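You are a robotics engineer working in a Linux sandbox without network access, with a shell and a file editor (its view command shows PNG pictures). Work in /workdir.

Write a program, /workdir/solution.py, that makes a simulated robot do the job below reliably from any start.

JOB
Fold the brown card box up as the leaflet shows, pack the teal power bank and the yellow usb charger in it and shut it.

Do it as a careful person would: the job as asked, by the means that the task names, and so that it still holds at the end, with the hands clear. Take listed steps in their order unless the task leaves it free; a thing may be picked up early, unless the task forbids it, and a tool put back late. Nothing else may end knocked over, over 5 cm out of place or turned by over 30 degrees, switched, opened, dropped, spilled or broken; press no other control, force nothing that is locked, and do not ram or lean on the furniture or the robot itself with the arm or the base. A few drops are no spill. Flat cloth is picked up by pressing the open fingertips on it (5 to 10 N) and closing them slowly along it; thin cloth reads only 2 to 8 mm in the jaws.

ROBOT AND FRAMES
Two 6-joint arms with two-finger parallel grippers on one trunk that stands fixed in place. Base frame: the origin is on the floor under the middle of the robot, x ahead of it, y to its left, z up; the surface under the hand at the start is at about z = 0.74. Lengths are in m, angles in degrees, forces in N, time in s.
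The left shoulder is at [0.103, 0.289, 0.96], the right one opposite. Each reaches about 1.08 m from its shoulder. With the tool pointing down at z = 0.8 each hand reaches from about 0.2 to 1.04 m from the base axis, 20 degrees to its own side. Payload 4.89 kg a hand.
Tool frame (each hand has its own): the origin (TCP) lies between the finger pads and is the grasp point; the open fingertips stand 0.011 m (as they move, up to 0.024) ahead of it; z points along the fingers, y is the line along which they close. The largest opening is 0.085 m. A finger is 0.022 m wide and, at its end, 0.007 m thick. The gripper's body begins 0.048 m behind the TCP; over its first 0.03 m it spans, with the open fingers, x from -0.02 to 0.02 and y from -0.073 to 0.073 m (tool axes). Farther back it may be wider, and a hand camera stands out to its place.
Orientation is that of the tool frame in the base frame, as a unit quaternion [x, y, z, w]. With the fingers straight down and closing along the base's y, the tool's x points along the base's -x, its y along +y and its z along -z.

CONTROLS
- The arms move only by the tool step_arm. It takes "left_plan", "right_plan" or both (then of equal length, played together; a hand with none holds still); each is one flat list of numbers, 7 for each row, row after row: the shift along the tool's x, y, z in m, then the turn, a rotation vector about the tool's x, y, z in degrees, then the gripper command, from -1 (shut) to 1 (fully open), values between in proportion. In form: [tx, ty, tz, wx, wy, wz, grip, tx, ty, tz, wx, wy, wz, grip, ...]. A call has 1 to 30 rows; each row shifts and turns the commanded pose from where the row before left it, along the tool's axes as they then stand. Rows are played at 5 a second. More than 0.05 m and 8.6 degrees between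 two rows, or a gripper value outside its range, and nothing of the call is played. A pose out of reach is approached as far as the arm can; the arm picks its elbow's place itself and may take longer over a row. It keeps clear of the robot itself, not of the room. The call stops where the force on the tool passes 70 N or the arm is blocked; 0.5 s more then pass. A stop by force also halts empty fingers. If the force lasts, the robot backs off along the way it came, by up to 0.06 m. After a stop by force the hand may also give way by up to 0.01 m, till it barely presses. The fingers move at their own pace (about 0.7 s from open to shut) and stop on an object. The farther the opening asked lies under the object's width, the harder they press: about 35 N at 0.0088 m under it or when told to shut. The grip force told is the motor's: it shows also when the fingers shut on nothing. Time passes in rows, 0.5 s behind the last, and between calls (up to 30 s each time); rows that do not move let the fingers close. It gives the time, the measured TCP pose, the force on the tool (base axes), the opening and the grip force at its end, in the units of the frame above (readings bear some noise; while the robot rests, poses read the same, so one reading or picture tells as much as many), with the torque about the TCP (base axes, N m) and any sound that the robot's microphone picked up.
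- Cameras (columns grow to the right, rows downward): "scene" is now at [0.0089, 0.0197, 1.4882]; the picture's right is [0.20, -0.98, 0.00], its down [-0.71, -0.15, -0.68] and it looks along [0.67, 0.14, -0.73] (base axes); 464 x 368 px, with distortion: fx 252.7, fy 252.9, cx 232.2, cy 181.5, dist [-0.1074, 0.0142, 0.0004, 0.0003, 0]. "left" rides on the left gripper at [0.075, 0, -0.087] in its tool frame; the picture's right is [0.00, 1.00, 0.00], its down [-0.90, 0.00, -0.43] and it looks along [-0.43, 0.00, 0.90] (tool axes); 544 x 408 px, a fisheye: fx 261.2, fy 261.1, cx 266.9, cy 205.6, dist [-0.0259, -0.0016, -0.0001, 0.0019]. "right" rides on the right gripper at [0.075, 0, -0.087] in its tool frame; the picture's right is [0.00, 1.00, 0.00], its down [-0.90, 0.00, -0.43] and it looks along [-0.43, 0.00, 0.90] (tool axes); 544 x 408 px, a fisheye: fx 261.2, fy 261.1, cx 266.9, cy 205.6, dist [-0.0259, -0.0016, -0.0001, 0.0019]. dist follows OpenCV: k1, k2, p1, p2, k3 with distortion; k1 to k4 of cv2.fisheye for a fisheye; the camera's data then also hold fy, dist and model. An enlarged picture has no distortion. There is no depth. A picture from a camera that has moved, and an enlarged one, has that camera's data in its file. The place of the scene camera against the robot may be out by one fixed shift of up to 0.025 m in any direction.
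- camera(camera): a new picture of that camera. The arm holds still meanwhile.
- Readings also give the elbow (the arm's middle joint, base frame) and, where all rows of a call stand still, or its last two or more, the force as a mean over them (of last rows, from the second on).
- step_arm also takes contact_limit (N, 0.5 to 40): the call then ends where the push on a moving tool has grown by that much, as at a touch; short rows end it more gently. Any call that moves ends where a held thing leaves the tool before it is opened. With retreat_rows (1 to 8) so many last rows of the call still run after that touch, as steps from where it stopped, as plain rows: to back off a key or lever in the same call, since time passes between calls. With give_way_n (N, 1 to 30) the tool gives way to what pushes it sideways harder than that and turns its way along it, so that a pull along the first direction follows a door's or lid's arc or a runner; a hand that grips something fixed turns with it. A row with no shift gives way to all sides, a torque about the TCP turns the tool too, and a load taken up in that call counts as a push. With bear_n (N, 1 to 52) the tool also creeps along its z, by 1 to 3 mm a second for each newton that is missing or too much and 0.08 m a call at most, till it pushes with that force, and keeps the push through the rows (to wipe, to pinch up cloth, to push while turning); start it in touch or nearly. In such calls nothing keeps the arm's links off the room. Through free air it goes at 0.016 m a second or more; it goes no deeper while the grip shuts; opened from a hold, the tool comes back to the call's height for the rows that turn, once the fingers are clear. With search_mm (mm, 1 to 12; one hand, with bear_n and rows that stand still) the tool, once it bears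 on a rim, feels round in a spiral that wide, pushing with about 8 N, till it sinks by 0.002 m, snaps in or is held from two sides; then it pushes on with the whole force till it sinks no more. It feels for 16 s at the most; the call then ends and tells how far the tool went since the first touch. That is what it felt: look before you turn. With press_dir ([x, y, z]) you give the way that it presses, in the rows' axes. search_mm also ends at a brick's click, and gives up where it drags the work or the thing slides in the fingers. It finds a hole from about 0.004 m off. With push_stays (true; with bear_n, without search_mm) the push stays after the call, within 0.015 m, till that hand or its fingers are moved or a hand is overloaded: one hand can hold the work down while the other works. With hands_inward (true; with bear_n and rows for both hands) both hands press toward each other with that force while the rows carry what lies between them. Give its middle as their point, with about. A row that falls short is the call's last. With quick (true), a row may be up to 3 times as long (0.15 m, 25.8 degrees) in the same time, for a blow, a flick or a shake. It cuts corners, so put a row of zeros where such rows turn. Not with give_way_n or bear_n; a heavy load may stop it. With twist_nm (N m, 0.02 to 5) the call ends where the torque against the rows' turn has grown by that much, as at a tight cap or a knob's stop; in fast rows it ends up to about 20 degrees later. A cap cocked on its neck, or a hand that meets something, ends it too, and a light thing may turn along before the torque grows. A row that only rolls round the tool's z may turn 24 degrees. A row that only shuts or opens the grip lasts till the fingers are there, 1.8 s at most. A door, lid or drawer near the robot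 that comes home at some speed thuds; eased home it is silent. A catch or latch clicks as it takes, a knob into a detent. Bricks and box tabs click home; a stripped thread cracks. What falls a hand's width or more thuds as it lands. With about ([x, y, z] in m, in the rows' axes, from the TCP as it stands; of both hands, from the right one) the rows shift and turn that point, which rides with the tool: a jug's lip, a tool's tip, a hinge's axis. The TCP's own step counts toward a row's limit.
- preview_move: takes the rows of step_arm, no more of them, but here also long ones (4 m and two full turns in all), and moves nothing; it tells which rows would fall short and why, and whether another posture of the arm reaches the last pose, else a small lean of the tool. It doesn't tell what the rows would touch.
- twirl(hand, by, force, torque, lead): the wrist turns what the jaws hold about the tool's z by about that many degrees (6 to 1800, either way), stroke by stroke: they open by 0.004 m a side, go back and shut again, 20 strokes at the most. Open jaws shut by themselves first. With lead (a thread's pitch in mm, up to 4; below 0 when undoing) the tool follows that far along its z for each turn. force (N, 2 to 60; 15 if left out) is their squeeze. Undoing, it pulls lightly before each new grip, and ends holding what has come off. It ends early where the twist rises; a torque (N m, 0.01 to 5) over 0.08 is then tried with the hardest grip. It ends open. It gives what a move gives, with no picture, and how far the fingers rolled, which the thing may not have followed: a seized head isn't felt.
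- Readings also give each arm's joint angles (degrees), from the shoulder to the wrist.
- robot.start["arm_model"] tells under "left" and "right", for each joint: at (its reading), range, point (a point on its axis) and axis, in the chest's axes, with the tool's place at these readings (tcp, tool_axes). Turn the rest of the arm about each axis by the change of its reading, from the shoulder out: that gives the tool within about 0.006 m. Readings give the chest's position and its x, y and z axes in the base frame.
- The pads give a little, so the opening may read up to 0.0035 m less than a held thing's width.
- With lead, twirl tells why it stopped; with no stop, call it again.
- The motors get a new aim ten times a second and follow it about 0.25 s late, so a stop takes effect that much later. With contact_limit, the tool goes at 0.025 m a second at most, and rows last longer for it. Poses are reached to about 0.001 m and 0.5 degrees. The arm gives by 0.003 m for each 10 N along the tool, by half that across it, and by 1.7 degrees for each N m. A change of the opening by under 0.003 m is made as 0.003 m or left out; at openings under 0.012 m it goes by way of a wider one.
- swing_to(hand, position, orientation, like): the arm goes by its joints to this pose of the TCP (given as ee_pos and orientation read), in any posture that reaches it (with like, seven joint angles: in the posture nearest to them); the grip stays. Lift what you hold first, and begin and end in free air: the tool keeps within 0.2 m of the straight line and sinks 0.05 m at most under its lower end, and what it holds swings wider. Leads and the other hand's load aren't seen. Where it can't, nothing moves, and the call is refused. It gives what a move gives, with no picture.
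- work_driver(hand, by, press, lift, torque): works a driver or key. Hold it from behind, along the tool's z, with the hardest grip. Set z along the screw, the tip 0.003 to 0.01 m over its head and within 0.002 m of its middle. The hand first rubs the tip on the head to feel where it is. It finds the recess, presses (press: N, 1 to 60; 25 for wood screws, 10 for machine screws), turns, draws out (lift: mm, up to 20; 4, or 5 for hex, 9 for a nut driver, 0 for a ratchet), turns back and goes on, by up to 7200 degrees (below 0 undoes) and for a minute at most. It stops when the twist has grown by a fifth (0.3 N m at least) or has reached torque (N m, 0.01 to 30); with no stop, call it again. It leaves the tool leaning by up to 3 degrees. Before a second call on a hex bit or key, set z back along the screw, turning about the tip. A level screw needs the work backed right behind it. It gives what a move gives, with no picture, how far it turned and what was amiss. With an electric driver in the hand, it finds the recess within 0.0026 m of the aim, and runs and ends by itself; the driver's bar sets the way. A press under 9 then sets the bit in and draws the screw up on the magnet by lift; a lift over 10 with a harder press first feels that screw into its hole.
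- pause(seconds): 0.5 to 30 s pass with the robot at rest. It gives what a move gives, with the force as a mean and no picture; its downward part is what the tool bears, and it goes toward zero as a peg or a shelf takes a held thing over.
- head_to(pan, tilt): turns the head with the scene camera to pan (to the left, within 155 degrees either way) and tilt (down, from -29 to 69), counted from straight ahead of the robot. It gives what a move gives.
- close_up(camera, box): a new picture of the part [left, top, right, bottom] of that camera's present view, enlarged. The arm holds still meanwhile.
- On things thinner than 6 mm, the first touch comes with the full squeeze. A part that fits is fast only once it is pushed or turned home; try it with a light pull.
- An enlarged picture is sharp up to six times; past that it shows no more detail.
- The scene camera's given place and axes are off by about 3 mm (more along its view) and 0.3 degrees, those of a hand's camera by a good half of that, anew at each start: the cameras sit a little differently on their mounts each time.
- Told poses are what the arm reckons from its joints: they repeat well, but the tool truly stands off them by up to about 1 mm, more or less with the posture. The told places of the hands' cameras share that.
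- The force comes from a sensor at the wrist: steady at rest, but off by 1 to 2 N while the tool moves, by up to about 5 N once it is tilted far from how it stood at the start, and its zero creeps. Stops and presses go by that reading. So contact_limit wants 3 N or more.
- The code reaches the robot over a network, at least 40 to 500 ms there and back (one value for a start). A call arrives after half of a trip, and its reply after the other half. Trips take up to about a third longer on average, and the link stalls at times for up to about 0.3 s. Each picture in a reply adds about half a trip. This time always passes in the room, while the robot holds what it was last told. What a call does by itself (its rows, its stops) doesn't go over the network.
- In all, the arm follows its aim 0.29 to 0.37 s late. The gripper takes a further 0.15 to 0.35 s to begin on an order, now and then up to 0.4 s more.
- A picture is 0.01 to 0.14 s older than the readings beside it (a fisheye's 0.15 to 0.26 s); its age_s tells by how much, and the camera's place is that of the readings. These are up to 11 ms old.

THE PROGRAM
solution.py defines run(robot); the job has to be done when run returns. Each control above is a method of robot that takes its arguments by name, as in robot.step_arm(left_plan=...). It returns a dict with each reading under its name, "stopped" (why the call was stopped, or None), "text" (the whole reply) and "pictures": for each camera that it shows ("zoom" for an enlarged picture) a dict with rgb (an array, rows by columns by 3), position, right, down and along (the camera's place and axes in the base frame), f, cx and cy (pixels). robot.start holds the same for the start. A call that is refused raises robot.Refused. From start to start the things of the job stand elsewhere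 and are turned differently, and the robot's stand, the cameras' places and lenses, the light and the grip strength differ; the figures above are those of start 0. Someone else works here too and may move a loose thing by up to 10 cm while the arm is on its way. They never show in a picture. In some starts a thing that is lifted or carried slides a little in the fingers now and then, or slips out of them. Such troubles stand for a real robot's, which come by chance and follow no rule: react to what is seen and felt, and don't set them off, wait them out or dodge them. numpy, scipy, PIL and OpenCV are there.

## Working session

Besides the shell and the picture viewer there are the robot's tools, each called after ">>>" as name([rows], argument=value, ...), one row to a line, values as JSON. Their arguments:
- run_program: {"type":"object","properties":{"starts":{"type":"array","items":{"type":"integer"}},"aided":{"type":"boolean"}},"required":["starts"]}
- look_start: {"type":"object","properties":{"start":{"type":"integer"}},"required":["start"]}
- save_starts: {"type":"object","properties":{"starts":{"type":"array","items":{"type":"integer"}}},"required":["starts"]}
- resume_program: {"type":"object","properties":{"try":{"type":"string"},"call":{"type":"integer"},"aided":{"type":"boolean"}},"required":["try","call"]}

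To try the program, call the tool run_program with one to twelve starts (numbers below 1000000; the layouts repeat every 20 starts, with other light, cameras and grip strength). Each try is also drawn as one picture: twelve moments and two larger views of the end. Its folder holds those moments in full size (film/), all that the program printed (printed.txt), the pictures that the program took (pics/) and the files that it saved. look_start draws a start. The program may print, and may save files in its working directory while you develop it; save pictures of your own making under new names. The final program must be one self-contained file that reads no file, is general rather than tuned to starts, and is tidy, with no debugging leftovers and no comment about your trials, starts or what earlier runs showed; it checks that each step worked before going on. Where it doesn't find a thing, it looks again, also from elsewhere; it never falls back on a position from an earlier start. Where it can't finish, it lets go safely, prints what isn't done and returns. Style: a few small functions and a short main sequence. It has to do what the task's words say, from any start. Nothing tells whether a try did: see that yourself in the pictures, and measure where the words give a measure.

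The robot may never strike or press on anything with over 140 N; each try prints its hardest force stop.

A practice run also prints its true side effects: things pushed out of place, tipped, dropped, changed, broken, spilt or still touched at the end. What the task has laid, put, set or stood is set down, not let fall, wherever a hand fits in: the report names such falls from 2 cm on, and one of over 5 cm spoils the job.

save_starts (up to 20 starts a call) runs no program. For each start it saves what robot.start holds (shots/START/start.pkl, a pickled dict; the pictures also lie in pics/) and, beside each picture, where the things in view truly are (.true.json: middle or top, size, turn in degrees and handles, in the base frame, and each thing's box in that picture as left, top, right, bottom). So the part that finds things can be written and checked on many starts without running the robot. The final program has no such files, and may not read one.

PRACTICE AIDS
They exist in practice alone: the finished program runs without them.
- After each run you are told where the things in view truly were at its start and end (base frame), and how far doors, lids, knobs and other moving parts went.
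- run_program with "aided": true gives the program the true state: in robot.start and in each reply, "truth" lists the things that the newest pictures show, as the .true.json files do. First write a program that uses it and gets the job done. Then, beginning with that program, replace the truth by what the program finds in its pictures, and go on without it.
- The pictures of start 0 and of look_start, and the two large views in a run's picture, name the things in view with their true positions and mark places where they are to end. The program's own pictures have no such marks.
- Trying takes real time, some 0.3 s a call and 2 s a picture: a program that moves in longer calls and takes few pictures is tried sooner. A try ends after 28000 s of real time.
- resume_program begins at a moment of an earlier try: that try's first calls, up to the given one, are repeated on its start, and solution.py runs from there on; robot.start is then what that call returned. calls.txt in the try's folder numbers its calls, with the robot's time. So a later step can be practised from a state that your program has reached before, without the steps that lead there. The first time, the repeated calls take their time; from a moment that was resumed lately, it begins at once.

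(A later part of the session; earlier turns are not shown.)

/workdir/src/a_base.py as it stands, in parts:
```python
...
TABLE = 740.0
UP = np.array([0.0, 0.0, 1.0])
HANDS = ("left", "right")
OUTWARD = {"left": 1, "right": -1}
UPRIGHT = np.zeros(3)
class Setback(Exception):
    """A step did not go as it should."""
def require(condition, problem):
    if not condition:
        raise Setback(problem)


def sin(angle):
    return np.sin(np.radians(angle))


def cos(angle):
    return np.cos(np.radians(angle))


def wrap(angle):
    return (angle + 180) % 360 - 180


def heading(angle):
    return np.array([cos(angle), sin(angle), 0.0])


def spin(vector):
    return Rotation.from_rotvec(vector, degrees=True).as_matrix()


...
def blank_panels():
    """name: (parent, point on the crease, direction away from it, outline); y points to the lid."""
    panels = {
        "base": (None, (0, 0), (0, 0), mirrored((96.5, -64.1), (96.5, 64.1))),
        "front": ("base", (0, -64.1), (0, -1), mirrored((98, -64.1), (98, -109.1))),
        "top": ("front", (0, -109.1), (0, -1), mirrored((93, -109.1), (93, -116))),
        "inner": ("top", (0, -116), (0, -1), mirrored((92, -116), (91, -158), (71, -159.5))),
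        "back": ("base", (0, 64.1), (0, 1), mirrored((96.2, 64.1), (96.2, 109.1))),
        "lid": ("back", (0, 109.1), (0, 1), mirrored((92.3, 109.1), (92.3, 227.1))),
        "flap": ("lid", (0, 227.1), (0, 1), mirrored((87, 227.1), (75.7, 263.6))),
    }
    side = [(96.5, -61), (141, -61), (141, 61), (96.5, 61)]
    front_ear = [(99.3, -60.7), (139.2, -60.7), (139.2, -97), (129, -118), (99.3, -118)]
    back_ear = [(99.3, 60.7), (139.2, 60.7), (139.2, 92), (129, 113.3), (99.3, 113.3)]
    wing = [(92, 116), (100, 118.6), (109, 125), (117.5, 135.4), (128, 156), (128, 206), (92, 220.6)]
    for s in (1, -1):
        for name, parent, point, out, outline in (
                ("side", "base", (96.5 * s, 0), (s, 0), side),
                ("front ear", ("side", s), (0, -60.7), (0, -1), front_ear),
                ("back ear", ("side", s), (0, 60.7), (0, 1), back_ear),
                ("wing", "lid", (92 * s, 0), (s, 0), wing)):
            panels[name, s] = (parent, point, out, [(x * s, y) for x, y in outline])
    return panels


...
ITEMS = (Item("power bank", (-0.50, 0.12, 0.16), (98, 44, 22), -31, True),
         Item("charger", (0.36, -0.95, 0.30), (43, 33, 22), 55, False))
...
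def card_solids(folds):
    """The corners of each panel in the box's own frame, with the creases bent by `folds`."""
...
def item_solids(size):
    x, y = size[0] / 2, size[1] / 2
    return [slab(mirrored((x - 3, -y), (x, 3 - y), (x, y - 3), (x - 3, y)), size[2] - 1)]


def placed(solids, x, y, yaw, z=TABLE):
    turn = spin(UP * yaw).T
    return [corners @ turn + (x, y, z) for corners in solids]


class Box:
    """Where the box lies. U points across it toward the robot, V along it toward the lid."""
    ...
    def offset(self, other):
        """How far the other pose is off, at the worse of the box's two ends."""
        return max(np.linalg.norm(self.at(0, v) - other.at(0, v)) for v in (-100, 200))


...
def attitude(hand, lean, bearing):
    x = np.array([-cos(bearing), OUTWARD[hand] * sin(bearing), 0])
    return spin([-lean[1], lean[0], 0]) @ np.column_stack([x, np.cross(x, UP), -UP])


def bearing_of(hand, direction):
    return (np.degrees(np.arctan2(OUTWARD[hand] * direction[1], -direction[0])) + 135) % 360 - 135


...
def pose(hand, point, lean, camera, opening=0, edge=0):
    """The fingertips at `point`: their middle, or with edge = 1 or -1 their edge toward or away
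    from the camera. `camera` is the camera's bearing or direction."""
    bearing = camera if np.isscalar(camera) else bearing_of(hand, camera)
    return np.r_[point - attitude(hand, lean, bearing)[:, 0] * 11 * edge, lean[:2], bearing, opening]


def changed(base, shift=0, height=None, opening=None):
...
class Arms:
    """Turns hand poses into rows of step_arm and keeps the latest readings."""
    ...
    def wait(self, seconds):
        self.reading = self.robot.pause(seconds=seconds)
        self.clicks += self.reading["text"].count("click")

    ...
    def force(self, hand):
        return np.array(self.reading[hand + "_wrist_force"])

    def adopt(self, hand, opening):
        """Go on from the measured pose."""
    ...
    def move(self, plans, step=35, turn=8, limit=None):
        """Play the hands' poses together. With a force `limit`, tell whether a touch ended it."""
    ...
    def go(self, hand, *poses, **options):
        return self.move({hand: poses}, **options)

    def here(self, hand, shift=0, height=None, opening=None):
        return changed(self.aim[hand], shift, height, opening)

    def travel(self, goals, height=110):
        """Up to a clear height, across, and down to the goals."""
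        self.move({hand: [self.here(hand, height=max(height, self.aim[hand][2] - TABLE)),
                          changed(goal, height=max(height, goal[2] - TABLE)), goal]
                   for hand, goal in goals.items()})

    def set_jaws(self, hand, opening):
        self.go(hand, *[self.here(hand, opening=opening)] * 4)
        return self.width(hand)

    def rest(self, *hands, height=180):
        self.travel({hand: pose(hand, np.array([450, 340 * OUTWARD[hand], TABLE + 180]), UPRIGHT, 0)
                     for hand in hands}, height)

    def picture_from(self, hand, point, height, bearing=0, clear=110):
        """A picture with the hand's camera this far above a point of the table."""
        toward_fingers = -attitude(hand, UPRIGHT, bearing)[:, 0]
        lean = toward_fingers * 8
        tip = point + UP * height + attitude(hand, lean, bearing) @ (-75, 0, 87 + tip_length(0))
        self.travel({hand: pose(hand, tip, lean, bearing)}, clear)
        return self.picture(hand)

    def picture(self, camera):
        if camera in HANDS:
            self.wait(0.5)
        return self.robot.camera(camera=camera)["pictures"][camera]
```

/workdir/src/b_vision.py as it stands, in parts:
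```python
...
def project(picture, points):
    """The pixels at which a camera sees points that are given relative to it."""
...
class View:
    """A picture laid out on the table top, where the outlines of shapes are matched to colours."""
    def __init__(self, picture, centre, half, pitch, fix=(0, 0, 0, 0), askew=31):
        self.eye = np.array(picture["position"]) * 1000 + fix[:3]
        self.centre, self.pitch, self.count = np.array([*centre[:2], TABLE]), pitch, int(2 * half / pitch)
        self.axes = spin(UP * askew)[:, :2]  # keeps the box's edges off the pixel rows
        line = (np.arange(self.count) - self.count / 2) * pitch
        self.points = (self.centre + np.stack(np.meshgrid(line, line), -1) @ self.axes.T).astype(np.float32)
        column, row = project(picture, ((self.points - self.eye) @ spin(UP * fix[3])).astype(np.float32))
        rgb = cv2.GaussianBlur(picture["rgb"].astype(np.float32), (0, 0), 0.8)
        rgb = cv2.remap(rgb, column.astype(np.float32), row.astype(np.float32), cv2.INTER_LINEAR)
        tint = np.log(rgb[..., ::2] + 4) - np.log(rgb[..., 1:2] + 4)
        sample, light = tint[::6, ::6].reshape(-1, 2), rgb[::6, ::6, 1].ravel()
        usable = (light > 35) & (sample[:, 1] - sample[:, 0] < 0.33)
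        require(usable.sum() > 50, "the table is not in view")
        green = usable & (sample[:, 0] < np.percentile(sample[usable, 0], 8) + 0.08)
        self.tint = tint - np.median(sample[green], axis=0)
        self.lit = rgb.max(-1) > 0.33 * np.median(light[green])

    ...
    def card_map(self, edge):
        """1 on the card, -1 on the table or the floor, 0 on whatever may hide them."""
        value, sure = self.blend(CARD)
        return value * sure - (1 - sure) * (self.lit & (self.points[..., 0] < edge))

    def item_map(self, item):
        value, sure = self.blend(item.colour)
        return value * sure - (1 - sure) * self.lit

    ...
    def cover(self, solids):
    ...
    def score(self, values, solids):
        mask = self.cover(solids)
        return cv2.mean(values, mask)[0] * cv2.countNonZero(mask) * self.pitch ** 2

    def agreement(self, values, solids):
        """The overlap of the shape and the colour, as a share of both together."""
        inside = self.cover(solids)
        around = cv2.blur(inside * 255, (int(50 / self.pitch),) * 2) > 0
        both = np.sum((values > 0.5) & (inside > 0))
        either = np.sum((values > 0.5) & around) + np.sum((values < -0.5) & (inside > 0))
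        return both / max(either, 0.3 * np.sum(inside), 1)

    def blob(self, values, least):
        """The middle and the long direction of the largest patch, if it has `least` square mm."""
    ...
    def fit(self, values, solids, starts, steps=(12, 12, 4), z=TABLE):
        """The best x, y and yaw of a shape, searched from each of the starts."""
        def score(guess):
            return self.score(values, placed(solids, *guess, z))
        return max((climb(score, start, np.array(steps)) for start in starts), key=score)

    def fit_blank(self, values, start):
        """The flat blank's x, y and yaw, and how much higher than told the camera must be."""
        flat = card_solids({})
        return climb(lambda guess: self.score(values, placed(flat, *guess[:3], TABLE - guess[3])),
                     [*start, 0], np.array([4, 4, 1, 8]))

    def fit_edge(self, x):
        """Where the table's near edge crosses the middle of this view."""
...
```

```bash
cd /workdir; sed -i 's|x, y = size\[0\] / 2, size\[1\] / 2|x, y = size[0] / 2 - 0.7, size[1] / 2 - 1.2|' src/a_base.py
cat > src/c_job.py <<'E'

class Job:
    """What is known of the table and the box, and the ways to look at them."""

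    def __init__(self, robot):
        self.robot, self.arms = robot, Arms(robot)
        self.fix = np.zeros(4)   # shift and turn that put the scene camera where it truly is
        self.edge = np.zeros(2)  # x of the table's near edge at y = 0, and its slope
        self.box, self.folds, self.loose = None, {}, list(ITEMS)

    def overview(self):
        return View(self.arms.picture("scene"), (self.edge[0] + 270 if self.box else 650, 0), 640, 2.5, self.fix)

    def close_view(self, centre, half=245):
        """The scene camera's enlarged picture of a square of the table."""
        corners = centre + np.array([(x * 0.75, y, 0) for x in (-half, half) for y in (-half, half)])
        columns, rows = project(self.scene, corners - np.array(self.scene["position"]) * 1000 - self.fix[:3])
        height, width = self.scene["rgb"].shape[:2]
        box = np.clip([columns.min(), rows.min(), columns.max(), rows.max()], 0, [width, height] * 2)
        picture = self.robot.close_up(camera="scene", box=[int(n) for n in box])["pictures"]["zoom"]
        return View(picture, centre, half + 45, 0.7, self.fix)

    def match(self, view, starts, steps=(12, 12, 4)):
        values, solids = view.card_map(self.edge[0]), card_solids(self.folds)
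        found = view.fit(values, solids, starts, steps)
        return Box(*found), view.agreement(values, placed(solids, *found))

    def search_box(self):
        """Find the box anywhere on the table."""
        view = self.overview()
        patch = view.blob(view.card_map(0), 15000)
        require(patch is not None, "the box is not in view")
        starts = [np.r_[patch[:2] - 40 * heading(patch[2] + turn)[:2], patch[2] + turn - 90]
                  for turn in range(0, 360, 45)]
        self.box = self.match(view, starts)[0]

    def locate(self):
        """Bring the box's pose up to date; tell how far it was from where it was taken to be."""
        before = self.box
        for look in range(4):
            if look >= 2:
                self.arms.rest(*[hand for hand in HANDS if self.arms.width(hand) < 1])
                self.search_box()
            expected = self.box
            self.box, agreement = self.match(self.close_view(expected.at(0, 50)), [expected.pose])
            if agreement > 0.85 and self.box.offset(expected) < 30:
                return self.box.offset(before)
        raise Setback("the box does not look as it should")

    def measure(self, view, *names):
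        """Measure the angles of these creases in a picture."""
        values = view.card_map(self.edge[0])
        for _ in range(2):
            box = self.match(view, [self.box.pose], (3, 3, 1))[0]
            for name in names:
                angles = np.arange(-6.0, 125, 2)
                scores = np.array([view.score(values, placed(card_solids({**self.folds, name: angle}), *box.pose))
                                   for angle in angles])
                likely = angles[scores > scores.max() - 12]
                self.folds[name] = likely[np.argmin(abs(likely - self.folds[name]))]
        return [self.folds[name] for name in names]

    def inspect(self, hand, v, *names):
        """Measure creases from above, where whatever leans outward shows against the table."""
        point = self.box.at(0, v)
        self.arms.rest(*[other for other in HANDS if other != hand and self.arms.width(other) < 1])
        return self.measure(View(self.arms.picture_from(hand, point, 300), self.box.at(0, 50), 290, 0.7), *names)

    def station(self, depth, near):
        """The pose along the table's edge, this far behind it, with that side toward the robot."""
        yaw = (180 if near > 0 else 0) - np.degrees(self.edge[1])
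        return Box(*(np.array([self.edge[0] + depth, 0]) - 50 * heading(yaw + 90)[:2]), yaw)


def survey(job):
    """Find the blank and the table's edge, and tie the scene camera to the hands' cameras."""
    arms = job.arms
    job.robot.head_to(pan=0, tilt=52)
    arms.rest(*HANDS)
    job.scene, job.box, job.fix[:] = arms.picture("scene"), None, 0
    marks = []
    for hand in HANDS:
        y = 330 * OUTWARD[hand]
        x = View(job.scene, (400, y), 330, 2.5).fit_edge(400)
        picture = arms.picture_from(hand, np.array([x + 45, y, TABLE]), 260)
        marks.append(View(picture, (x, y), 300, 0.7).fit_edge(x))
    job.edge = np.array([np.mean(marks), (marks[0] - marks[1]) / 660])
    arms.rest(*HANDS)
    job.search_box()
    job.locate()
    middle, seen = job.box.at(0, 50), []
    hand = HANDS[int(middle[1] < 0)]
    for bearing in (-20, 160):
        view = View(arms.picture_from(hand, middle, 360, bearing), middle, 290, 0.7)
        seen.append(view.fit_blank(view.card_map(job.edge[0]), job.box.pose)[:3])
    arms.rest(hand)
    require(Box(*seen[0]).offset(Box(*seen[1])) < 14 and job.locate() < 2.5, "the blank moved while I looked")
    true = np.mean(seen, axis=0)
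    view = job.close_view(middle)
    *told, rise = view.fit_blank(view.card_map(job.edge[0]), job.box.pose)
    turn = wrap(true[2] - told[2])
    eye = np.r_[true[:2], 0] + spin(UP * turn) @ (view.eye - np.r_[told[:2], -rise])
    job.fix, job.box = np.r_[eye - view.eye, turn], Box(*true)


# ---------------------------------------------------------------- the two items

def spot_item(job, item):
    """Roughly where an item lies, from the head or else from a hand that looks over the table."""
    view = job.overview()
    patch = view.blob(view.item_map(item), 500)
    for y in (400, -400, 130, -130):
        if patch is None:
            job.arms.rest(*HANDS)
            point = np.array([job.edge[0] + 200, y, TABLE])
            view = View(job.arms.picture_from(HANDS[int(y < 0)], point, 380, clear=200), point, 380, 1.5)
            patch = view.blob(view.item_map(item), 500)
    require(patch is not None, f"the {item.name} is not in view")
    return view.fit(view.item_map(item), item_solids(item.size), [patch], (6, 6, 15))


def view_item(job, hand, item, z=TABLE):
    """An item's x, y and yaw as the hand's camera sees it near the fingers, or None."""
    view = View(job.arms.picture(hand), job.arms.aim[hand], 170, 0.7)
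    values = view.item_map(item)
    patch = view.blob(values, 400)
    if patch is None:
        return None
    start = view.eye[:2] + (patch[:2] - view.eye[:2]) * (view.eye[2] - z - item.size[2]) / (view.eye[2] - TABLE)
    return view.fit(values, item_solids(item.size), [[*start, patch[2] + turn] for turn in (0, 90)], (5, 5, 10), z)


def along(hand, direction, prefer=20):
    """Of the two camera bearings along a line, the one nearer to `prefer`."""
    return min((bearing_of(hand, direction * s) for s in (1, -1)), key=lambda bearing: abs(bearing - prefer))


def pick(job, item, found, clear):
    """Take an item by its long sides and lift it a little; tell which hand has it."""
    arms, hand, width = job.arms, HANDS[int(found[1] < 0)], item.size[1]
    for look in range(5):
        bearing = along(hand, heading(found[2]), arms.aim[hand][5] if look else 20)
        hover = pose(hand, np.array([*found[:2], TABLE + 62]), UPRIGHT, bearing, width + 26)
        arms.travel({hand: hover}, 62 if look else clear)
        aimed, found = found, view_item(job, hand, item)
        require(found is not None, f"the {item.name} is no longer there")
        if np.linalg.norm(found[:2] - aimed[:2]) < 8 and abs(sin(found[2] - aimed[2])) < 0.15:
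            break
    grasp = pose(hand, np.array([*found[:2], TABLE + 6]), UPRIGHT, along(hand, heading(found[2]), bearing), hover[6])
    arms.go(hand, changed(grasp, height=55))
    arms.go(hand, grasp, step=5, limit=12)
    require(arms.aim[hand][2] < TABLE + 16, f"the fingers came down on the {item.name}")
    arms.go(hand, arms.here(hand, opening=width + 6))
    arms.set_jaws(hand, width - 10)
    arms.go(hand, arms.here(hand, height=18), step=6)
    require(abs(arms.width(hand) - width) < 5, f"the {item.name} is not in the fingers")
    return hand


def set_down(job, hand, item, height):
    """Lower the held item till it bears, and let go."""
    arms = job.arms
    require(abs(arms.width(hand) - item.size[1]) < 5, f"the {item.name} slipped out of the fingers")
    arms.go(hand, arms.here(hand, height=height + 12), step=5, limit=10)
    arms.go(hand, arms.here(hand, height=height - 1), step=2, limit=6)
    arms.set_jaws(hand, item.size[1] + 7)
    arms.go(hand, arms.here(hand, height=75), step=15)


def between(box, target, turn, share, edge):
    """A pose on the box's way to the target; a big turn swings wide of the robot's trunk."""
    middle = box.at(0, 50) + (target.at(0, 50) - box.at(0, 50)) * share
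    middle[0] += np.clip(abs(turn) / 180 * (300 - edge), 0, 30) * sin(180 * share)
    yaw = box.yaw + turn * share
    return Box(*(middle - 50 * heading(yaw + 90))[:2], yaw)


def make_room(job, target, turn):
    """Set aside any item that the blank would sweep on its way."""
    flat, view = card_solids({}), job.overview()
    way = [between(job.box, target, turn, share, job.edge[0]) for share in np.linspace(0, 1, 13)]
    swept = sum(view.cover(placed(flat, *box.pose)) for box in way)
    room = cv2.distanceTransform((swept == 0).astype(np.uint8), cv2.DIST_L2, 5) * view.pitch
    for item in job.loose:
        found = spot_item(job, item) if view.blob(view.item_map(item), 500) is None else view.blob(
            view.item_map(item), 500)
        if room[view.cover(placed(item_solids(item.size), *found)) > 0].min() < 25:
            hand = pick(job, item, found, 110)
            aside = job.arms.here(hand)
            aside[:2] = np.clip(aside[0], job.edge[0] + 130, job.edge[0] + 250), OUTWARD[hand] * max(
                390, abs(aside[1]) + 70)
            job.arms.go(hand, aside, step=20)
            set_down(job, hand, item, 6)
            job.arms.rest(hand)


def pack(job, item):
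    """Lay an item on the box's floor, clear of the walls."""
    arms = job.arms
    arms.rest(*HANDS, height=190)
    hand = pick(job, item, spot_item(job, item), 190)
    job.locate()
    box = job.box
    clear = 175 if hand == box.lid_hand else 70
    bearing = along(hand, box.U if item.across else box.V, (arms.aim[hand][5] + 20) / 2)
    arms.travel({hand: pose(hand, box.at(item.slot, 0, 62), UPRIGHT, bearing, arms.aim[hand][6])}, clear)
    require(abs(arms.width(hand) - item.size[1]) < 5, f"the {item.name} slipped out of the fingers")
    job.locate()
    held = view_item(job, hand, item, TABLE + 56)
    slid = 0 if held is None else (held[:2] - arms.aim[hand][:2]) @ arms.tool[hand][1][:2, 0]
    goal = job.box.at(item.slot, 0, 60) - np.clip(slid, -35, 35) * arms.tool[hand][1][:, 0]
    bearing = along(hand, job.box.U if item.across else job.box.V, bearing)
    arms.go(hand, pose(hand, goal, UPRIGHT, bearing, arms.aim[hand][6]))
    set_down(job, hand, item, 9)
    found = view_item(job, hand, item, TABLE + 3)
    arms.rest(hand, height=190)
    require(found is not None, f"the {item.name} is not in the box")
    corners = placed(item_solids(item.size), *found)[0] - job.box.centre
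    require(abs(corners @ job.box.U).max() < 87 and abs(corners @ job.box.V).max() < 48,
            f"the {item.name} lies in the lid's way")
    job.loose.remove(item)


# ---------------------------------------------------------------- moving and holding the box

def come_to(job, goals_for, height=110):
    """Hover at poses on the box, look again from there, and follow it if it has been moved."""
    for look in range(4):
        job.arms.travel(goals_for(job.box), height)
        if job.locate() < 8:
            return job.box
    raise Setback("the box does not stay put")


def drag(job, target, turn):
    """Slide the flat blank toward the target under two pressed fingertips."""
    arms = job.arms

    def tips(box, z, turned=0):
        return {hand: pose(hand, box.at(0, v, z), UPRIGHT, 45 + OUTWARD[hand] * (turn / 2 - turned))
                for hand, v in ends.items()}
    ends = {target.front_hand: -105, target.lid_hand: 205}
    box = come_to(job, lambda box: tips(box, 30), 30 if arms.aim[HANDS[0]][2] < TABLE + 40 else 110)
    turn = wrap(target.yaw - box.yaw)
    arms.move({hand: [changed(tip, UP * 12)] for hand, tip in tips(box, -2).items()}, step=10)
    arms.move({hand: [tip] for hand, tip in tips(box, -2).items()}, step=4)
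    way = [tips(between(box, target, turn, share, 300), -2, turn * share) for share in np.linspace(0, 1, 7)[1:]]
    arms.move({hand: [step[hand] for step in way] for hand in HANDS}, step=8)
    arms.move({hand: [arms.here(hand, height=30)] for hand in HANDS})


def take_side(job, hand, side, v, lean, bearing_for):
    """Pinch a standing side wall, which also sets it upright."""
    arms = job.arms

    def at(box, u, z, opening):
        return pose(hand, box.at(side * box.near * u, v, z), box.V * lean, bearing_for(box), opening)
    box = come_to(job, lambda box: {hand: at(box, 103, 62, 40)})
    arms.go(hand, at(box, 103, 58, 40))
    require(not arms.go(hand, at(box, 103, 17, 40), step=5, limit=15), "the fingers came down on the side wall")
    arms.go(hand, at(box, 100, 17, 20), *[at(box, 96.5, 17, 0)] * 4)
    require(1.5 < arms.width(hand) < 7, "the side wall is not in the fingers")


def take_front(job, hand, bearing_for):
    """Pinch the finished front wall."""
    arms = job.arms

    def at(box, z):
        return pose(hand, box.at(0, -60.6, z), UPRIGHT, bearing_for(box), 35)
    box = come_to(job, lambda box: {hand: at(box, 62)})
    arms.go(hand, at(box, 58))
    require(not arms.go(hand, at(box, 20), step=5, limit=15), "the fingers came down on the front wall")
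    require(7 < arms.set_jaws(hand, 0) < 13, "the front wall is not in the fingers")


def slide(job, hand, target, turn=None):
    """Slide the box to the target by the wall that this hand holds."""
    box, grip, way = job.box, job.arms.aim[hand], []
    turn = wrap(target.yaw - box.yaw) if turn is None else turn + wrap(target.yaw - box.yaw - turn)
    for share in np.linspace(0, 1, int(abs(turn) / 6) + 3)[1:]:
        turned = spin(UP * turn * share)
        way.append(np.r_[between(box, target, turn, share, job.edge[0]).centre + turned @ (grip[:3] - box.centre),
                         turned[:2, :2] @ grip[3:5], grip[5] - OUTWARD[hand] * turn * share, grip[6]])
    job.arms.go(hand, *way, step=15)
    job.box = target


def let_go(arms, hand):
    arms.set_jaws(hand, 38)
    arms.go(hand, arms.here(hand, height=110))


def carry(job, target, turn):
    """Take the box by a standing wall, slide it to the target and let go."""
    hand, box = job.box.front_hand, job.box
    by_front = "inner" in job.folds
    line = (lambda box: box.U) if by_front else (lambda box: box.V)
    turns = (turn, turn - 360 * np.sign(turn)) if abs(turn) > 150 else (turn,)
    bearing, turn = min(((bearing_of(hand, line(box) * s), t) for s in (1, -1) for t in turns),
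                        key=lambda c: max(abs(c[0] - 40), abs(c[0] - OUTWARD[hand] * c[1] - 45)))
    job.arms.rest(box.lid_hand)
    if by_front:
        take_front(job, hand, lambda box: along(hand, line(box), bearing))
    else:
        side = box.near if ("side", box.near) in job.folds else -box.near
        take_side(job, hand, side, 0, 0, lambda box: along(hand, line(box), bearing))
    slide(job, hand, target, turn)
    let_go(job.arms, hand)


def is_at(box, target):
    return max(abs((box.at(0, v) - target.at(0, v))[0]) for v in (-30, 180)) < 4.5 and box.offset(target) < 25


def bring(job, depth, near):
    """Bring the box to a station at the table's edge."""
    target = job.station(depth, near)
    for _ in range(9):
        job.locate()
        if is_at(job.box, target):
            return
        turn = wrap(target.yaw - job.box.yaw)
        if job.loose and job.box.offset(target) > 75:
            make_room(job, target, turn)
        (carry if job.folds else drag)(job, target, turn)
    raise Setback("the box does not come to the table's edge")


def hold(job, hand_of, u, v, lean=30):
    """Press the card down with one hand that leans out of the other's way."""
    def at(box, z):
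        away = box.V * (1 if hand_of(box) == box.lid_hand else -1)
        return pose(hand_of(box), box.at(u, v, z), away * lean, away, edge=1)
    before = job.box
    box = come_to(job, lambda box: {hand_of(box): at(box, 60)})
    require(box.offset(before) < 8, "the box has been moved")
    hand = hand_of(box)
    job.arms.go(hand, at(box, 14), step=15)
    job.arms.go(hand, at(box, -4.5), step=4)
    require(job.arms.force(hand)[2] > 8, "the holding hand does not bear on the card")


def front_hand(box):
    return box.front_hand


def lid_hand(box):
    return box.lid_hand


# ---------------------------------------------------------------- folding

def sweep(job, hand, crease, out, length, camera, profile, dwell, ease):
    """Lift an overhanging panel by its free edge and bend it about its crease.

    The profile's rows give the panel's angle, the hand's lean and how far the fingertips reach
    past the edge. `camera` is 1 to have the camera outside, -1 to have it over the box."""
    arms, (angles, leans, reaches) = job.arms, np.transpose(profile)

    def at(angle):
        lean, reach = np.interp(angle, angles, leans), np.interp(angle, angles, reaches)
        panel, behind = out * cos(angle) + UP * sin(angle), out * sin(angle) - UP * cos(angle)
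        finger = out * sin(lean) + UP * cos(lean)
        tip = crease + length * panel + 1.5 * behind - reach * (finger if angle < 90 - lean else panel)
        return pose(hand, tip, out * lean, out * camera, edge=-camera)
    beside = changed(at(0), out * 7)
    above = changed(beside, (out * sin(leans[0]) + UP * cos(leans[0])) * (reaches[0] + 14))
    arms.travel({hand: changed(above, (out * sin(leans[0]) + UP * cos(leans[0])) * 35)})
    arms.go(hand, above, step=12)
    if arms.go(hand, beside, step=5, limit=12):
        arms.go(hand, above, step=10)
        raise Setback("the finger met something on its way under the card")
    arms.go(hand, *[at(angle) for angle in np.linspace(0, angles[-1], 28)], step=10)
    arms.wait(dwell)
    arms.go(hand, *[at(angle) for angle in np.linspace(angles[-1], ease, 8)], step=14)
    arms.go(hand, arms.here(hand, out * 20 + UP * 10))


def edge_lean(job):
    """How far a hand at the table's edge can lean toward the robot's trunk."""
    return np.interp(job.edge[0], (275, 335), (16, 25))


def fold_side(job, side):
    """Leaflet step 2."""
    bring(job, 117, side)
    hold(job, lid_hand, 0, 25, 35)
    box, lean = job.box, edge_lean(job)
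    sweep(job, box.front_hand, box.at(96.5, -15, 1.5), box.U, 44.5, -1,
          [(0, lean, 22), (65, lean, 14), (100, 12, 11), (134, 10, 10)], 12, 62)
    job.folds["side", side] = 78
    angle, = job.inspect(box.front_hand, 0, ("side", side))
    if angle < 45:
        del job.folds["side", side]
    require(angle > 68, f"the side wall stands at {angle:.0f} degrees")


def fold_ear(job, name, side, top, dwell):
    """Swing an ear of a standing side wall inward with a shut hand."""
    arms, box = job.arms, job.box
    hand, end = (box.front_hand, -1) if name == "front ear" else (box.lid_hand, 1)
    wall, across, out = job.folds["side", side], box.U * side * box.near, box.V * end
    up, inward = across * cos(wall) + UP * sin(wall), UP * cos(wall) - across * sin(wall)
    root = box.centre + across * 96.5 + out * 60.7 + UP * 1.5 + up * 13
    lean = across * (90 - wall)
    axes = attitude(hand, lean, bearing_of(hand, out))

    def at(angle):
        behind = out * sin(angle) - inward * cos(angle)
        clear = 1.5 + abs(axes.T @ behind)[:2] @ (12, 12.5)
        return pose(hand, root + 33 * (out * cos(angle) + inward * sin(angle)) + clear * behind, lean, out)
    arms.travel({hand: changed(at(-25), up * 50)})
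    require(not arms.go(hand, at(-25), step=5, limit=15), "the finger came down on an ear")
    arms.go(hand, *[at(angle) for angle in np.linspace(-15, top, 24)], step=10)
    arms.wait(dwell)
    arms.go(hand, *[at(angle) for angle in np.linspace(top, 72, 8)], step=10)
    arms.go(hand, arms.here(hand, up * 50))
    job.folds[name, side] = 0.64 * (top - 14)


def fold_front_ears(job):
    """Leaflet step 3."""
    bring(job, 117, job.box.near)
    hold(job, lid_hand, 0, 45, 28)
    ears = [("front ear", side) for side in (job.box.near, -job.box.near)]
    for ear in ears:
        if job.folds.get(ear, 0) < 70:
            fold_ear(job, *ear, 148, 8)
    require(min(job.inspect(job.box.front_hand, -40, *ears)) >= 70, "a front ear still stands out")


def jaws(job, outer, inner, opening=None):
    """The front hand with its two pads at these points, given as (inward from the front crease, up)."""
    box, span, middle = job.box, np.subtract(inner, outer), np.add(inner, outer) / 2
    lean = -box.V * np.degrees(np.arctan2(span[1], span[0]))
    return pose(box.front_hand, box.at(0, middle[0] - 64.1, middle[1]), lean, box.U,
                np.hypot(*span) if opening is None else opening)


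def raise_front(job):
    """Leaflet step 4. The lid hand keeps the far side wall upright, and with it the box in place."""
    arms, near = job.arms, job.box.near
    bring(job, 117, near)
    holder, hand = job.box.lid_hand, job.box.front_hand
    take_side(job, hand, near, 0, 0, lambda box: bearing_of(hand, -box.V))
    let_go(arms, hand)
    arms.rest(hand)
    take_side(job, holder, -near, 20, 25, lambda box: bearing_of(holder, box.V))
    job.folds["side", -near] = 90
    slide_held(job, holder, 42)
    box = job.box
    sweep(job, hand, box.at(70, -64.1, 1.5), -box.V, 95.5, 1,
          [(0, 35, 14), (30, 35, 20), (80, 15, 30), (92, 15, 30)], 5, 35)
    arms.rest(hand)
    job.folds["front"] = 48
    angle, = job.measure(job.close_view(box.at(0, 50)), "front")
    require(angle > 30, f"the front wall stands at {angle:.0f} degrees")


def slide_held(job, hand, depth):
    """Slide the held box to a station, and keep it down on the table there."""
    target = job.station(depth, job.box.near)
    for _ in range(4):
        slide(job, hand, target)
        job.locate()
        if is_at(job.box, target):
            job.arms.go(hand, job.arms.here(hand, -3.5 * UP), step=2)
            return
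    raise Setback("the box does not follow the hand")


def crease_top(job):
    """Push the front wall upright and bend the inner wall over it with a shut hand."""
    arms, box = job.arms, job.box
    hand = box.front_hand

    def at(v, z):
        return pose(hand, box.at(0, v - 64.1, z), -box.V * 15, box.U)

    def arc(angle):
        return at(39 * sin(angle) - 6 * cos(angle), 43 + 39 * cos(angle) + 6 * sin(angle))
    arms.travel({hand: at(-85, 55)})
    arms.go(hand, at(-45, 72), *map(arc, np.linspace(-5, 96, 14)), step=6)
    arms.wait(8)
    arms.go(hand, *map(arc, (85, 70, 50)), at(-30, 80), at(-60, 80), step=10)


def roll_front(job):
    """Leaflet step 5: roll the inner wall down between open jaws, pinch it home and press its tabs in."""
    arms, box = job.arms, job.box
    hand = box.front_hand
    crease_top(job)
    arms.go(hand, jaws(job, (-75, 30), (-42, 63)), step=20)
    way = [jaws(job, outer, inner) for outer, inner in (
        ((-25, 30), (8, 63)), ((-3, 28), (36, 62)), ((-3, 16), (40, 48)), ((-3, 14), (41, 38)),
        ((-3, 12), (38, 29)), ((-2, 12), (32, 22)), ((-2, 12), (26, 15)))]
    for point in way:
        arms.go(hand, point, point, step=4, turn=4)

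    def pinch(lean, gap, opening):
        return jaws(job, (-2, 12), (gap * cos(lean) - 2, 12 + gap * sin(lean)), opening)
    for _ in range(4):  # rocking the jaws lifts the tabs over the floor
        gap = min(arms.width(hand), 24)
        arms.go(hand, *[pinch(-10, gap + 4, gap + 4)] * 2, *[pinch(-10, gap, 0)] * 4, turn=4)
        for lean in (-5, -1):
            arms.go(hand, *[pinch(lean, arms.width(hand) - 1, 0)] * 2, turn=2)
        if arms.width(hand) < 11:
            break
    require(arms.width(hand) < 11, "the inner wall does not come down")
    clicks = arms.clicks
    arms.set_jaws(hand, 25)
    arms.go(hand, arms.here(hand, height=62))
    arms.go(hand, *[pose(hand, box.at(0, -60.6, 60), UPRIGHT, box.U)] * 3, arms.here(hand, height=53, opening=0))
    arms.go(hand, pose(hand, box.at(0, -60.6, 38.5), UPRIGHT, box.U), step=2.5)
    arms.go(hand, arms.here(hand, height=70))
    require(arms.clicks > 0, "the tabs did not click home")
    job.folds.update({"front": 90, "top": 85, "inner": 95})
    job.folds.update({(name, side): 90 for name in ("side", "front ear") for side in (1, -1)})
    let_go(arms, box.lid_hand)


def fold_back_ears(job):
    """Leaflet step 6."""
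    arms, hand = job.arms, job.box.front_hand
    take_front(job, hand, lambda box: along(hand, box.U))
    slide_held(job, hand, 104)
    ears = [("back ear", side) for side in (job.box.near, -job.box.near)]
    for ear in ears:
        if job.folds.get(ear, 0) < 80:
            fold_ear(job, *ear, 163, 10)
    let_go(arms, hand)
    arms.set_jaws(hand, 0)
    require(min(job.inspect(job.box.lid_hand, 50, *ears)) >= 80, "a back ear still stands out")


def fold_wing(job, side):
    """Leaflet step 7, one of the lid's wings."""
    bring(job, 104, side)
    hold(job, front_hand, 0, 150, 28)
    box, lean = job.box, edge_lean(job)
    sweep(job, box.lid_hand, box.at(92, 184, 1.5), box.U, 36, -1,
          [(0, lean, 20), (50, lean, 14), (100, 12, 9), (120, 8, 7), (153, 3, 7)], 12, 75)
    job.folds["wing", side] = 92
    angle, = job.inspect(box.lid_hand, 170, ("wing", side))
    require(angle > 85, f"the lid's wing stands at {angle:.0f} degrees")


def fold_flap(job):
    """Leaflet step 7, the lid's flap. It is left springy: pressing on the front wall, it holds the lid shut."""
    bring(job, 42, job.box.near)
    hold(job, front_hand, -10, 160, 28)
    box = job.box
    sweep(job, box.lid_hand, box.at(67, 227.1, 1.5), box.V, 36.5, 1,
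          [(0, 35, 14), (50, 35, 12), (100, 12, 9), (121, 9, 7)], 5, 55)
    job.arms.rest(*HANDS)
    job.folds["flap"] = 68
    angle, = job.measure(job.close_view(box.at(0, 50)), "flap")
    require(angle > 55, f"the lid's flap stands at {angle:.0f} degrees")


def raise_back(job):
    """Leaflet step 8."""
    arms, holder = job.arms, job.box.front_hand
    take_front(job, holder, lambda box: along(holder, box.U))
    slide_held(job, holder, 42)
    box = job.box
    sweep(job, box.lid_hand, box.at(70, 64.1, 1.5), box.V, 164.5, 1,
          [(0, 35, 14), (30, 35, 22), (80, 20, 25), (95, 20, 25)], 8, 36)
    job.folds["back"] = 46
    arms.rest(box.lid_hand, height=190)
    slide(job, holder, job.station(140, box.near))
    let_go(arms, holder)
    arms.rest(holder)
    angle, = job.measure(job.close_view(job.box.at(0, 50)), "back")
    require(angle > 30, f"the back wall stands at {angle:.0f} degrees")


# ---------------------------------------------------------------- shutting

def swing_lid(job):
    """One hand holds the front wall down; the other pushes the lid up and most of the way over."""
    arms = job.arms
    holder, hand = job.box.front_hand, job.box.lid_hand
    box = come_to(job, lambda box: {holder: pose(holder, box.at(0, -56.5, 62), -box.V * 45, box.U)})
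    arms.go(holder, pose(holder, box.at(0, -56.5, 43), -box.V * 45, box.U), step=4)
    require(arms.force(holder)[2] > 5, "the holding hand does not bear on the front wall")

    def at(v, z, lean):
        return pose(hand, box.at(0, 64.1 + v, z), box.V * lean, box.U)
    arms.travel({hand: at(190, 90, 40)}, 200)
    arms.go(hand, at(150, 70, 45), *[at(125 * cos(a) + 7 * sin(a), 125 * sin(a) - 7 * cos(a) - 2, 55 - a / 4.5)
                                     for a in np.linspace(36, 90, 9)], step=12)
    radii = np.interp(np.linspace(0, 58, 12), (0, 25, 58), (80, 80, 42))
    arms.go(hand, *[at(6 * cos(a) - r * sin(a), 43 + r * cos(a) + 6 * sin(a), 35 + a / 6)
                    for a, r in zip(np.linspace(0, 58, 12), radii)], step=8)


def tuck_flap(job):
    """Open jaws straddle the lid and its flap and fold the flap in; the other hand backs the box."""
    arms, box = job.arms, job.box
    hand, backer = box.front_hand, box.lid_hand

    def on(angle, reach, out):
        return np.array([out * cos(angle) - reach * sin(angle), reach * cos(angle) + out * sin(angle)])

    def on_lid(lid, reach=92, out=0.5):
        return np.array([128.2, 46.5]) + on(lid, reach, out)

    def push(lid, lean, opening):
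        return jaws(job, on_lid(lid) - opening * np.array([cos(lean), sin(lean)]), on_lid(lid))

    def straddle(lid, flap, gap=0):
        return jaws(job, on_lid(lid, 118, 0) + on(lid + flap, 18, 1 + gap), on_lid(lid))
    arms.go(hand, arms.here(hand, UP * 15), arms.here(hand, UP * 25 - box.V * 70),
            arms.here(hand, -box.V * 70, height=150), push(35, 20, 70), push(48, 20, 70), step=20)
    arms.go(hand, push(62, 20, 70), step=6)
    behind = [pose(backer, box.at(0, v, z), box.V * 15, box.U) for v, z in ((90, 45), (80, 34), (72.5, 34))]
    arms.go(backer, arms.here(backer, box.V * 60 + UP * 15), *behind[:2], step=15)
    arms.go(backer, behind[2], step=3)
    for point in (straddle(65, 75, 10), straddle(65, 87), straddle(67, 100), straddle(69, 107),
                  straddle(73, 108), straddle(77, 105), straddle(80, 100)):
        arms.go(hand, point, point, step=4, turn=4)
    opening = arms.aim[hand][6] + 4
    arms.go(hand, push(80, 0, opening), push(84, -10, opening), step=4, turn=4)
    arms.go(hand, push(89, -12, opening), step=2)
    arms.wait(6)
    arms.go(hand, push(80, -12, opening), step=3)


def shut(job):
    """Leaflet step 9."""
    swing_lid(job)
    tuck_flap(job)
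    job.arms.rest(*HANDS, height=200)
    job.arms.wait(3)
    job.folds.update({"back": 89, "lid": 91, "flap": 88})
    angle, = job.measure(job.close_view(job.box.at(0, 50)), "lid")
    require(angle > 84, f"the lid stands at {angle:.0f} degrees")


# ---------------------------------------------------------------- the job

def withdraw(job):
    """Let go of whatever is held, and take both hands clear."""
    arms = job.arms
    for hand in HANDS:
        if 1 < arms.width(hand) and arms.aim[hand][6] < arms.width(hand):
            arms.set_jaws(hand, min(85, arms.width(hand) + 20))
        arms.go(hand, arms.here(hand, -40 * arms.tool[hand][1][:, 2]), step=10)
    arms.rest(*HANDS, height=200)


def attempt(job, step, *details):
    for tries_left in (2, 1, 0):
        try:
            return step(job, *details)
        except (Setback, job.robot.Refused) as problem:
            print(f"{step.__name__.replace('_', ' ')}: {problem}")
            withdraw(job)
            require(tries_left, f"it got no further than this step: {step.__name__.replace('_', ' ')}")


def run(robot):
    job = Job(robot)
    try:
        attempt(job, survey)
        side = job.box.near
        attempt(job, fold_side, side)
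        attempt(job, fold_side, -side)
        attempt(job, fold_front_ears)
        attempt(job, raise_front)
        attempt(job, roll_front)
        attempt(job, fold_back_ears)
        attempt(job, fold_wing, -side)
        attempt(job, fold_wing, side)
        attempt(job, fold_flap)
        attempt(job, raise_back)
        for item in ITEMS:
            attempt(job, pack, item)
        attempt(job, shut)
        print("The box is folded, packed and shut.")
    except Setback as problem:
        print(f"The box is not finished: {problem}.")
E
cat > src/z_dev.py <<'E'


# ======== dev hooks (not part of the final program)
import json, traceback
np.set_printoptions(precision=1, suppress=True, linewidth=200)
_print = print
def print(*a): open("log.txt", "a").write(" ".join(map(str, a)) + "\n")
D = dict(n=0, T={}, old={}, t=0, maxf=0)
def short(k): return "".join(w[0] for w in k.replace("brown card box ", "").split())
def true_pose():
    b = D["T"].get("brown card box")
    return None if b is None else np.r_[np.array(b["centre"][:2]) * 1000, b["yaw"]]
def changes():
    now = {short(k): t["now"] for k, t in D["T"].items() if "now" in t}
    ch = {k: v for k, v in now.items() if abs(v - D["old"].get(k, 0)) > 1.5}
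    D["old"].update(ch)
    return " ".join(f"{k}={v:.0f}" for k, v in sorted(ch.items()))
class Spy:
    def __init__(s, robot): s.r = robot; s.Refused = robot.Refused; s.start = robot.start
    def __getattr__(s, name):
        def call(**k):
            r = getattr(s.r, name)(**k); D["n"] += 1
            D["t"] = r.get("time_s", D["t"])
            for t in r.get("truth") or []: D["T"][t["name"]] = t
            if name in ("camera", "close_up"):
                open("truth.jsonl", "a").write(json.dumps(dict(n=D["n"], call=name, k=k, T={short(n): {a: t.get(a) for a in ("centre", "yaw", "now", "tilt")} for n, t in D["T"].items()})) + "\n")
            extra = [l[:150] for l in r["text"].split("\n") if l and not l.startswith(("time_s", "left_", "right_", "left joints", "right joints", "chest", "head pan", "stops so far"))] if name in ("step_arm", "pause") else []
            if extra: print(f"   [{D['n']}]", *extra)
            F = [np.linalg.norm(r[h + "_wrist_force"]) for h in HANDS if h + "_wrist_force" in r]
            c = changes() if VERBOSE or name == "pause" else ""
            open("full.txt", "a").write(f"[{D['n']}] {name} {true_pose()} " + " ".join(f"{short(k)}={t['now']:.0f}" for k, t in sorted(D['T'].items()) if abs(t.get('now', 0)) > 1) + " " + " ".join(f"{np.array(r[h+'_ee_pos'])*1000}{np.array(r[h+'_wrist_force'])}{r[h+'_grip_width']*1000:.1f}" for h in HANDS if h + "_ee_pos" in r) + "\n")
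            if c: print(f"   [{D['n']}] {c}")
            if F and max(F) > 32: print(f"   [{D['n']}] force", *[f"{f:.0f}" for f in F])
            return r
        return call
VERBOSE = False
def spy(owner, name, after):
    f = getattr(owner, name) if owner else globals()[name]
    def g(*a, **k):
        r = f(*a, **k); after(r, *a); return r
    g.__name__ = name
    if owner: setattr(owner, name, g)
    else: globals()[name] = g
def err(job):
    t = true_pose()
    if t is None: return job.box.pose
    e = job.box.pose - t; e[2] = wrap(e[2]); return e
spy(Job, "match", lambda r, *a: D.__setitem__("agree", r[1]))
def after_locate(r, job):
    e = err(job); D.setdefault("errs", []).append(e)
    if abs(e[:2]).max() > 2.2 or abs(e[2]) > 0.9 or D["agree"] < 0.93: print(f"   [{D['n']}] locate err {e} agree {D['agree']:.2f} moved {r:.0f}")
spy(Job, "locate", after_locate)
spy(Job, "measure", lambda r, job, view, *names: print(f"   [{D['n']}] measured", *zip(names, map(float, r)), changes()))
spy(None, "survey", lambda r, job: print("   edge", job.edge * (1, 1000), "fix", job.fix, "err", err(job)))
spy(None, "drag", lambda r, job, target, turn: print(f"   [{D['n']}] dragged", true_pose(), "for", target.pose))
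spy(None, "pick", lambda r, job, item, *a: print(f"   [{D['n']}] picked", item.name, job.arms.width(r)))
_attempt = attempt
def attempt(job, step, *details):
    print(f"[{D['n']}] t={D['t']:.0f} {step.__name__}", *[getattr(d, "name", d) for d in details], "|", true_pose(), changes())
    open("state.jsonl", "a").write(json.dumps(dict(n=D["n"], step=step.__name__, fix=list(job.fix), edge=list(job.edge), box=None if job.box is None else list(job.box.pose), folds=[[k, float(v)] for k, v in job.folds.items()], loose=[i.name for i in job.loose], aim={h: list(job.arms.aim[h]) for h in HANDS}, clicks=job.arms.clicks)) + "\n")
    return _attempt(job, step, *details)
_run = run
def run(robot):
    _run(Spy(robot))
    print(f"[{D['n']}] t={D['t']:.0f} end", true_pose(), changes(), "| locate err mean", np.mean(D.get("errs", [[0]]), 0), "sd", np.std(D.get("errs", [[0]]), 0))
E
cat > mk <<'E'
#!/bin/bash
# ./mk -> dev build; ./mk final -> clean build; ./mk X.py -> dev build + extra file
if [ "$1" = final ]; then cat src/a_base.py src/b_vision.py src/c_job.py > solution.py; else cat src/a_base.py src/b_vision.py src/c_job.py src/z_dev.py "$@" > solution.py; fi
python3 -m py_compile solution.py
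E
./mk
```

```text
(no output)
```

```bash
cd /workdir; cat > res.py <<'E'
"""python3 res.py RUN STEP [nth] [LAST_STEP] -> builds solution.py that goes on from that step of that run; prints the call to resume from"""
import sys,json,subprocess
run,step=sys.argv[1:3]; nth=int(sys.argv[3]) if len(sys.argv)>3 else 0; last=sys.argv[4] if len(sys.argv)>4 else None
S=[json.loads(l) for l in open(f'runs/{run}/state.jsonl')]
s=[x for x in S if x['step']==step][nth]
open('/tmp/x.py','w').write(f'''
STATE={s!r}
_init=Job.__init__
def init(job,robot):
    D["n"]=STATE["n"]; _init(job,robot); job.scene=job.arms.picture("scene")
    job.fix=np.array(STATE["fix"]); job.edge=np.array(STATE["edge"]); job.box=Box(*STATE["box"])
    job.folds={{(k if isinstance(k,str) else tuple(k)):v for k,v in STATE["folds"]}}; job.loose=[i for i in ITEMS if i.name in STATE["loose"]]
    job.arms.clicks=STATE["clicks"]
    for h in HANDS: job.arms.adopt(h,STATE["aim"][h][6]); job.arms.aim[h][5]+=360*round((STATE["aim"][h][5]-job.arms.aim[h][5])/360)
Job.__init__=init
_att2=attempt; GO=dict(on=False,k=0,done=False)
def attempt(job,step,*d):
    if not GO["on"]:
        if step.__name__!={step!r}: return
        GO["k"]+=1
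        if GO["k"]<={nth}: return
        GO["on"]=True
    if GO["done"] and step.__name__!={last!r}: return
    if step in (fold_side,fold_wing): d=(job.box.near if (step.__name__[5:],job.box.near) not in job.folds else -job.box.near,)
    _att2(job,step,*d)
    if step.__name__=={last!r}: GO["done"]=True
''')
subprocess.run(['./mk','/tmp/x.py']); print('resume',run,'call',s['n'])
E
cat > /tmp/x.py <<'E'
_att2=attempt; GO=[0]
def attempt(job,step,*d):
    GO[0]+=1
    if GO[0]<=2: _att2(job,step,*d)
E
./mk /tmp/x.py
```

```text
(no output)
```

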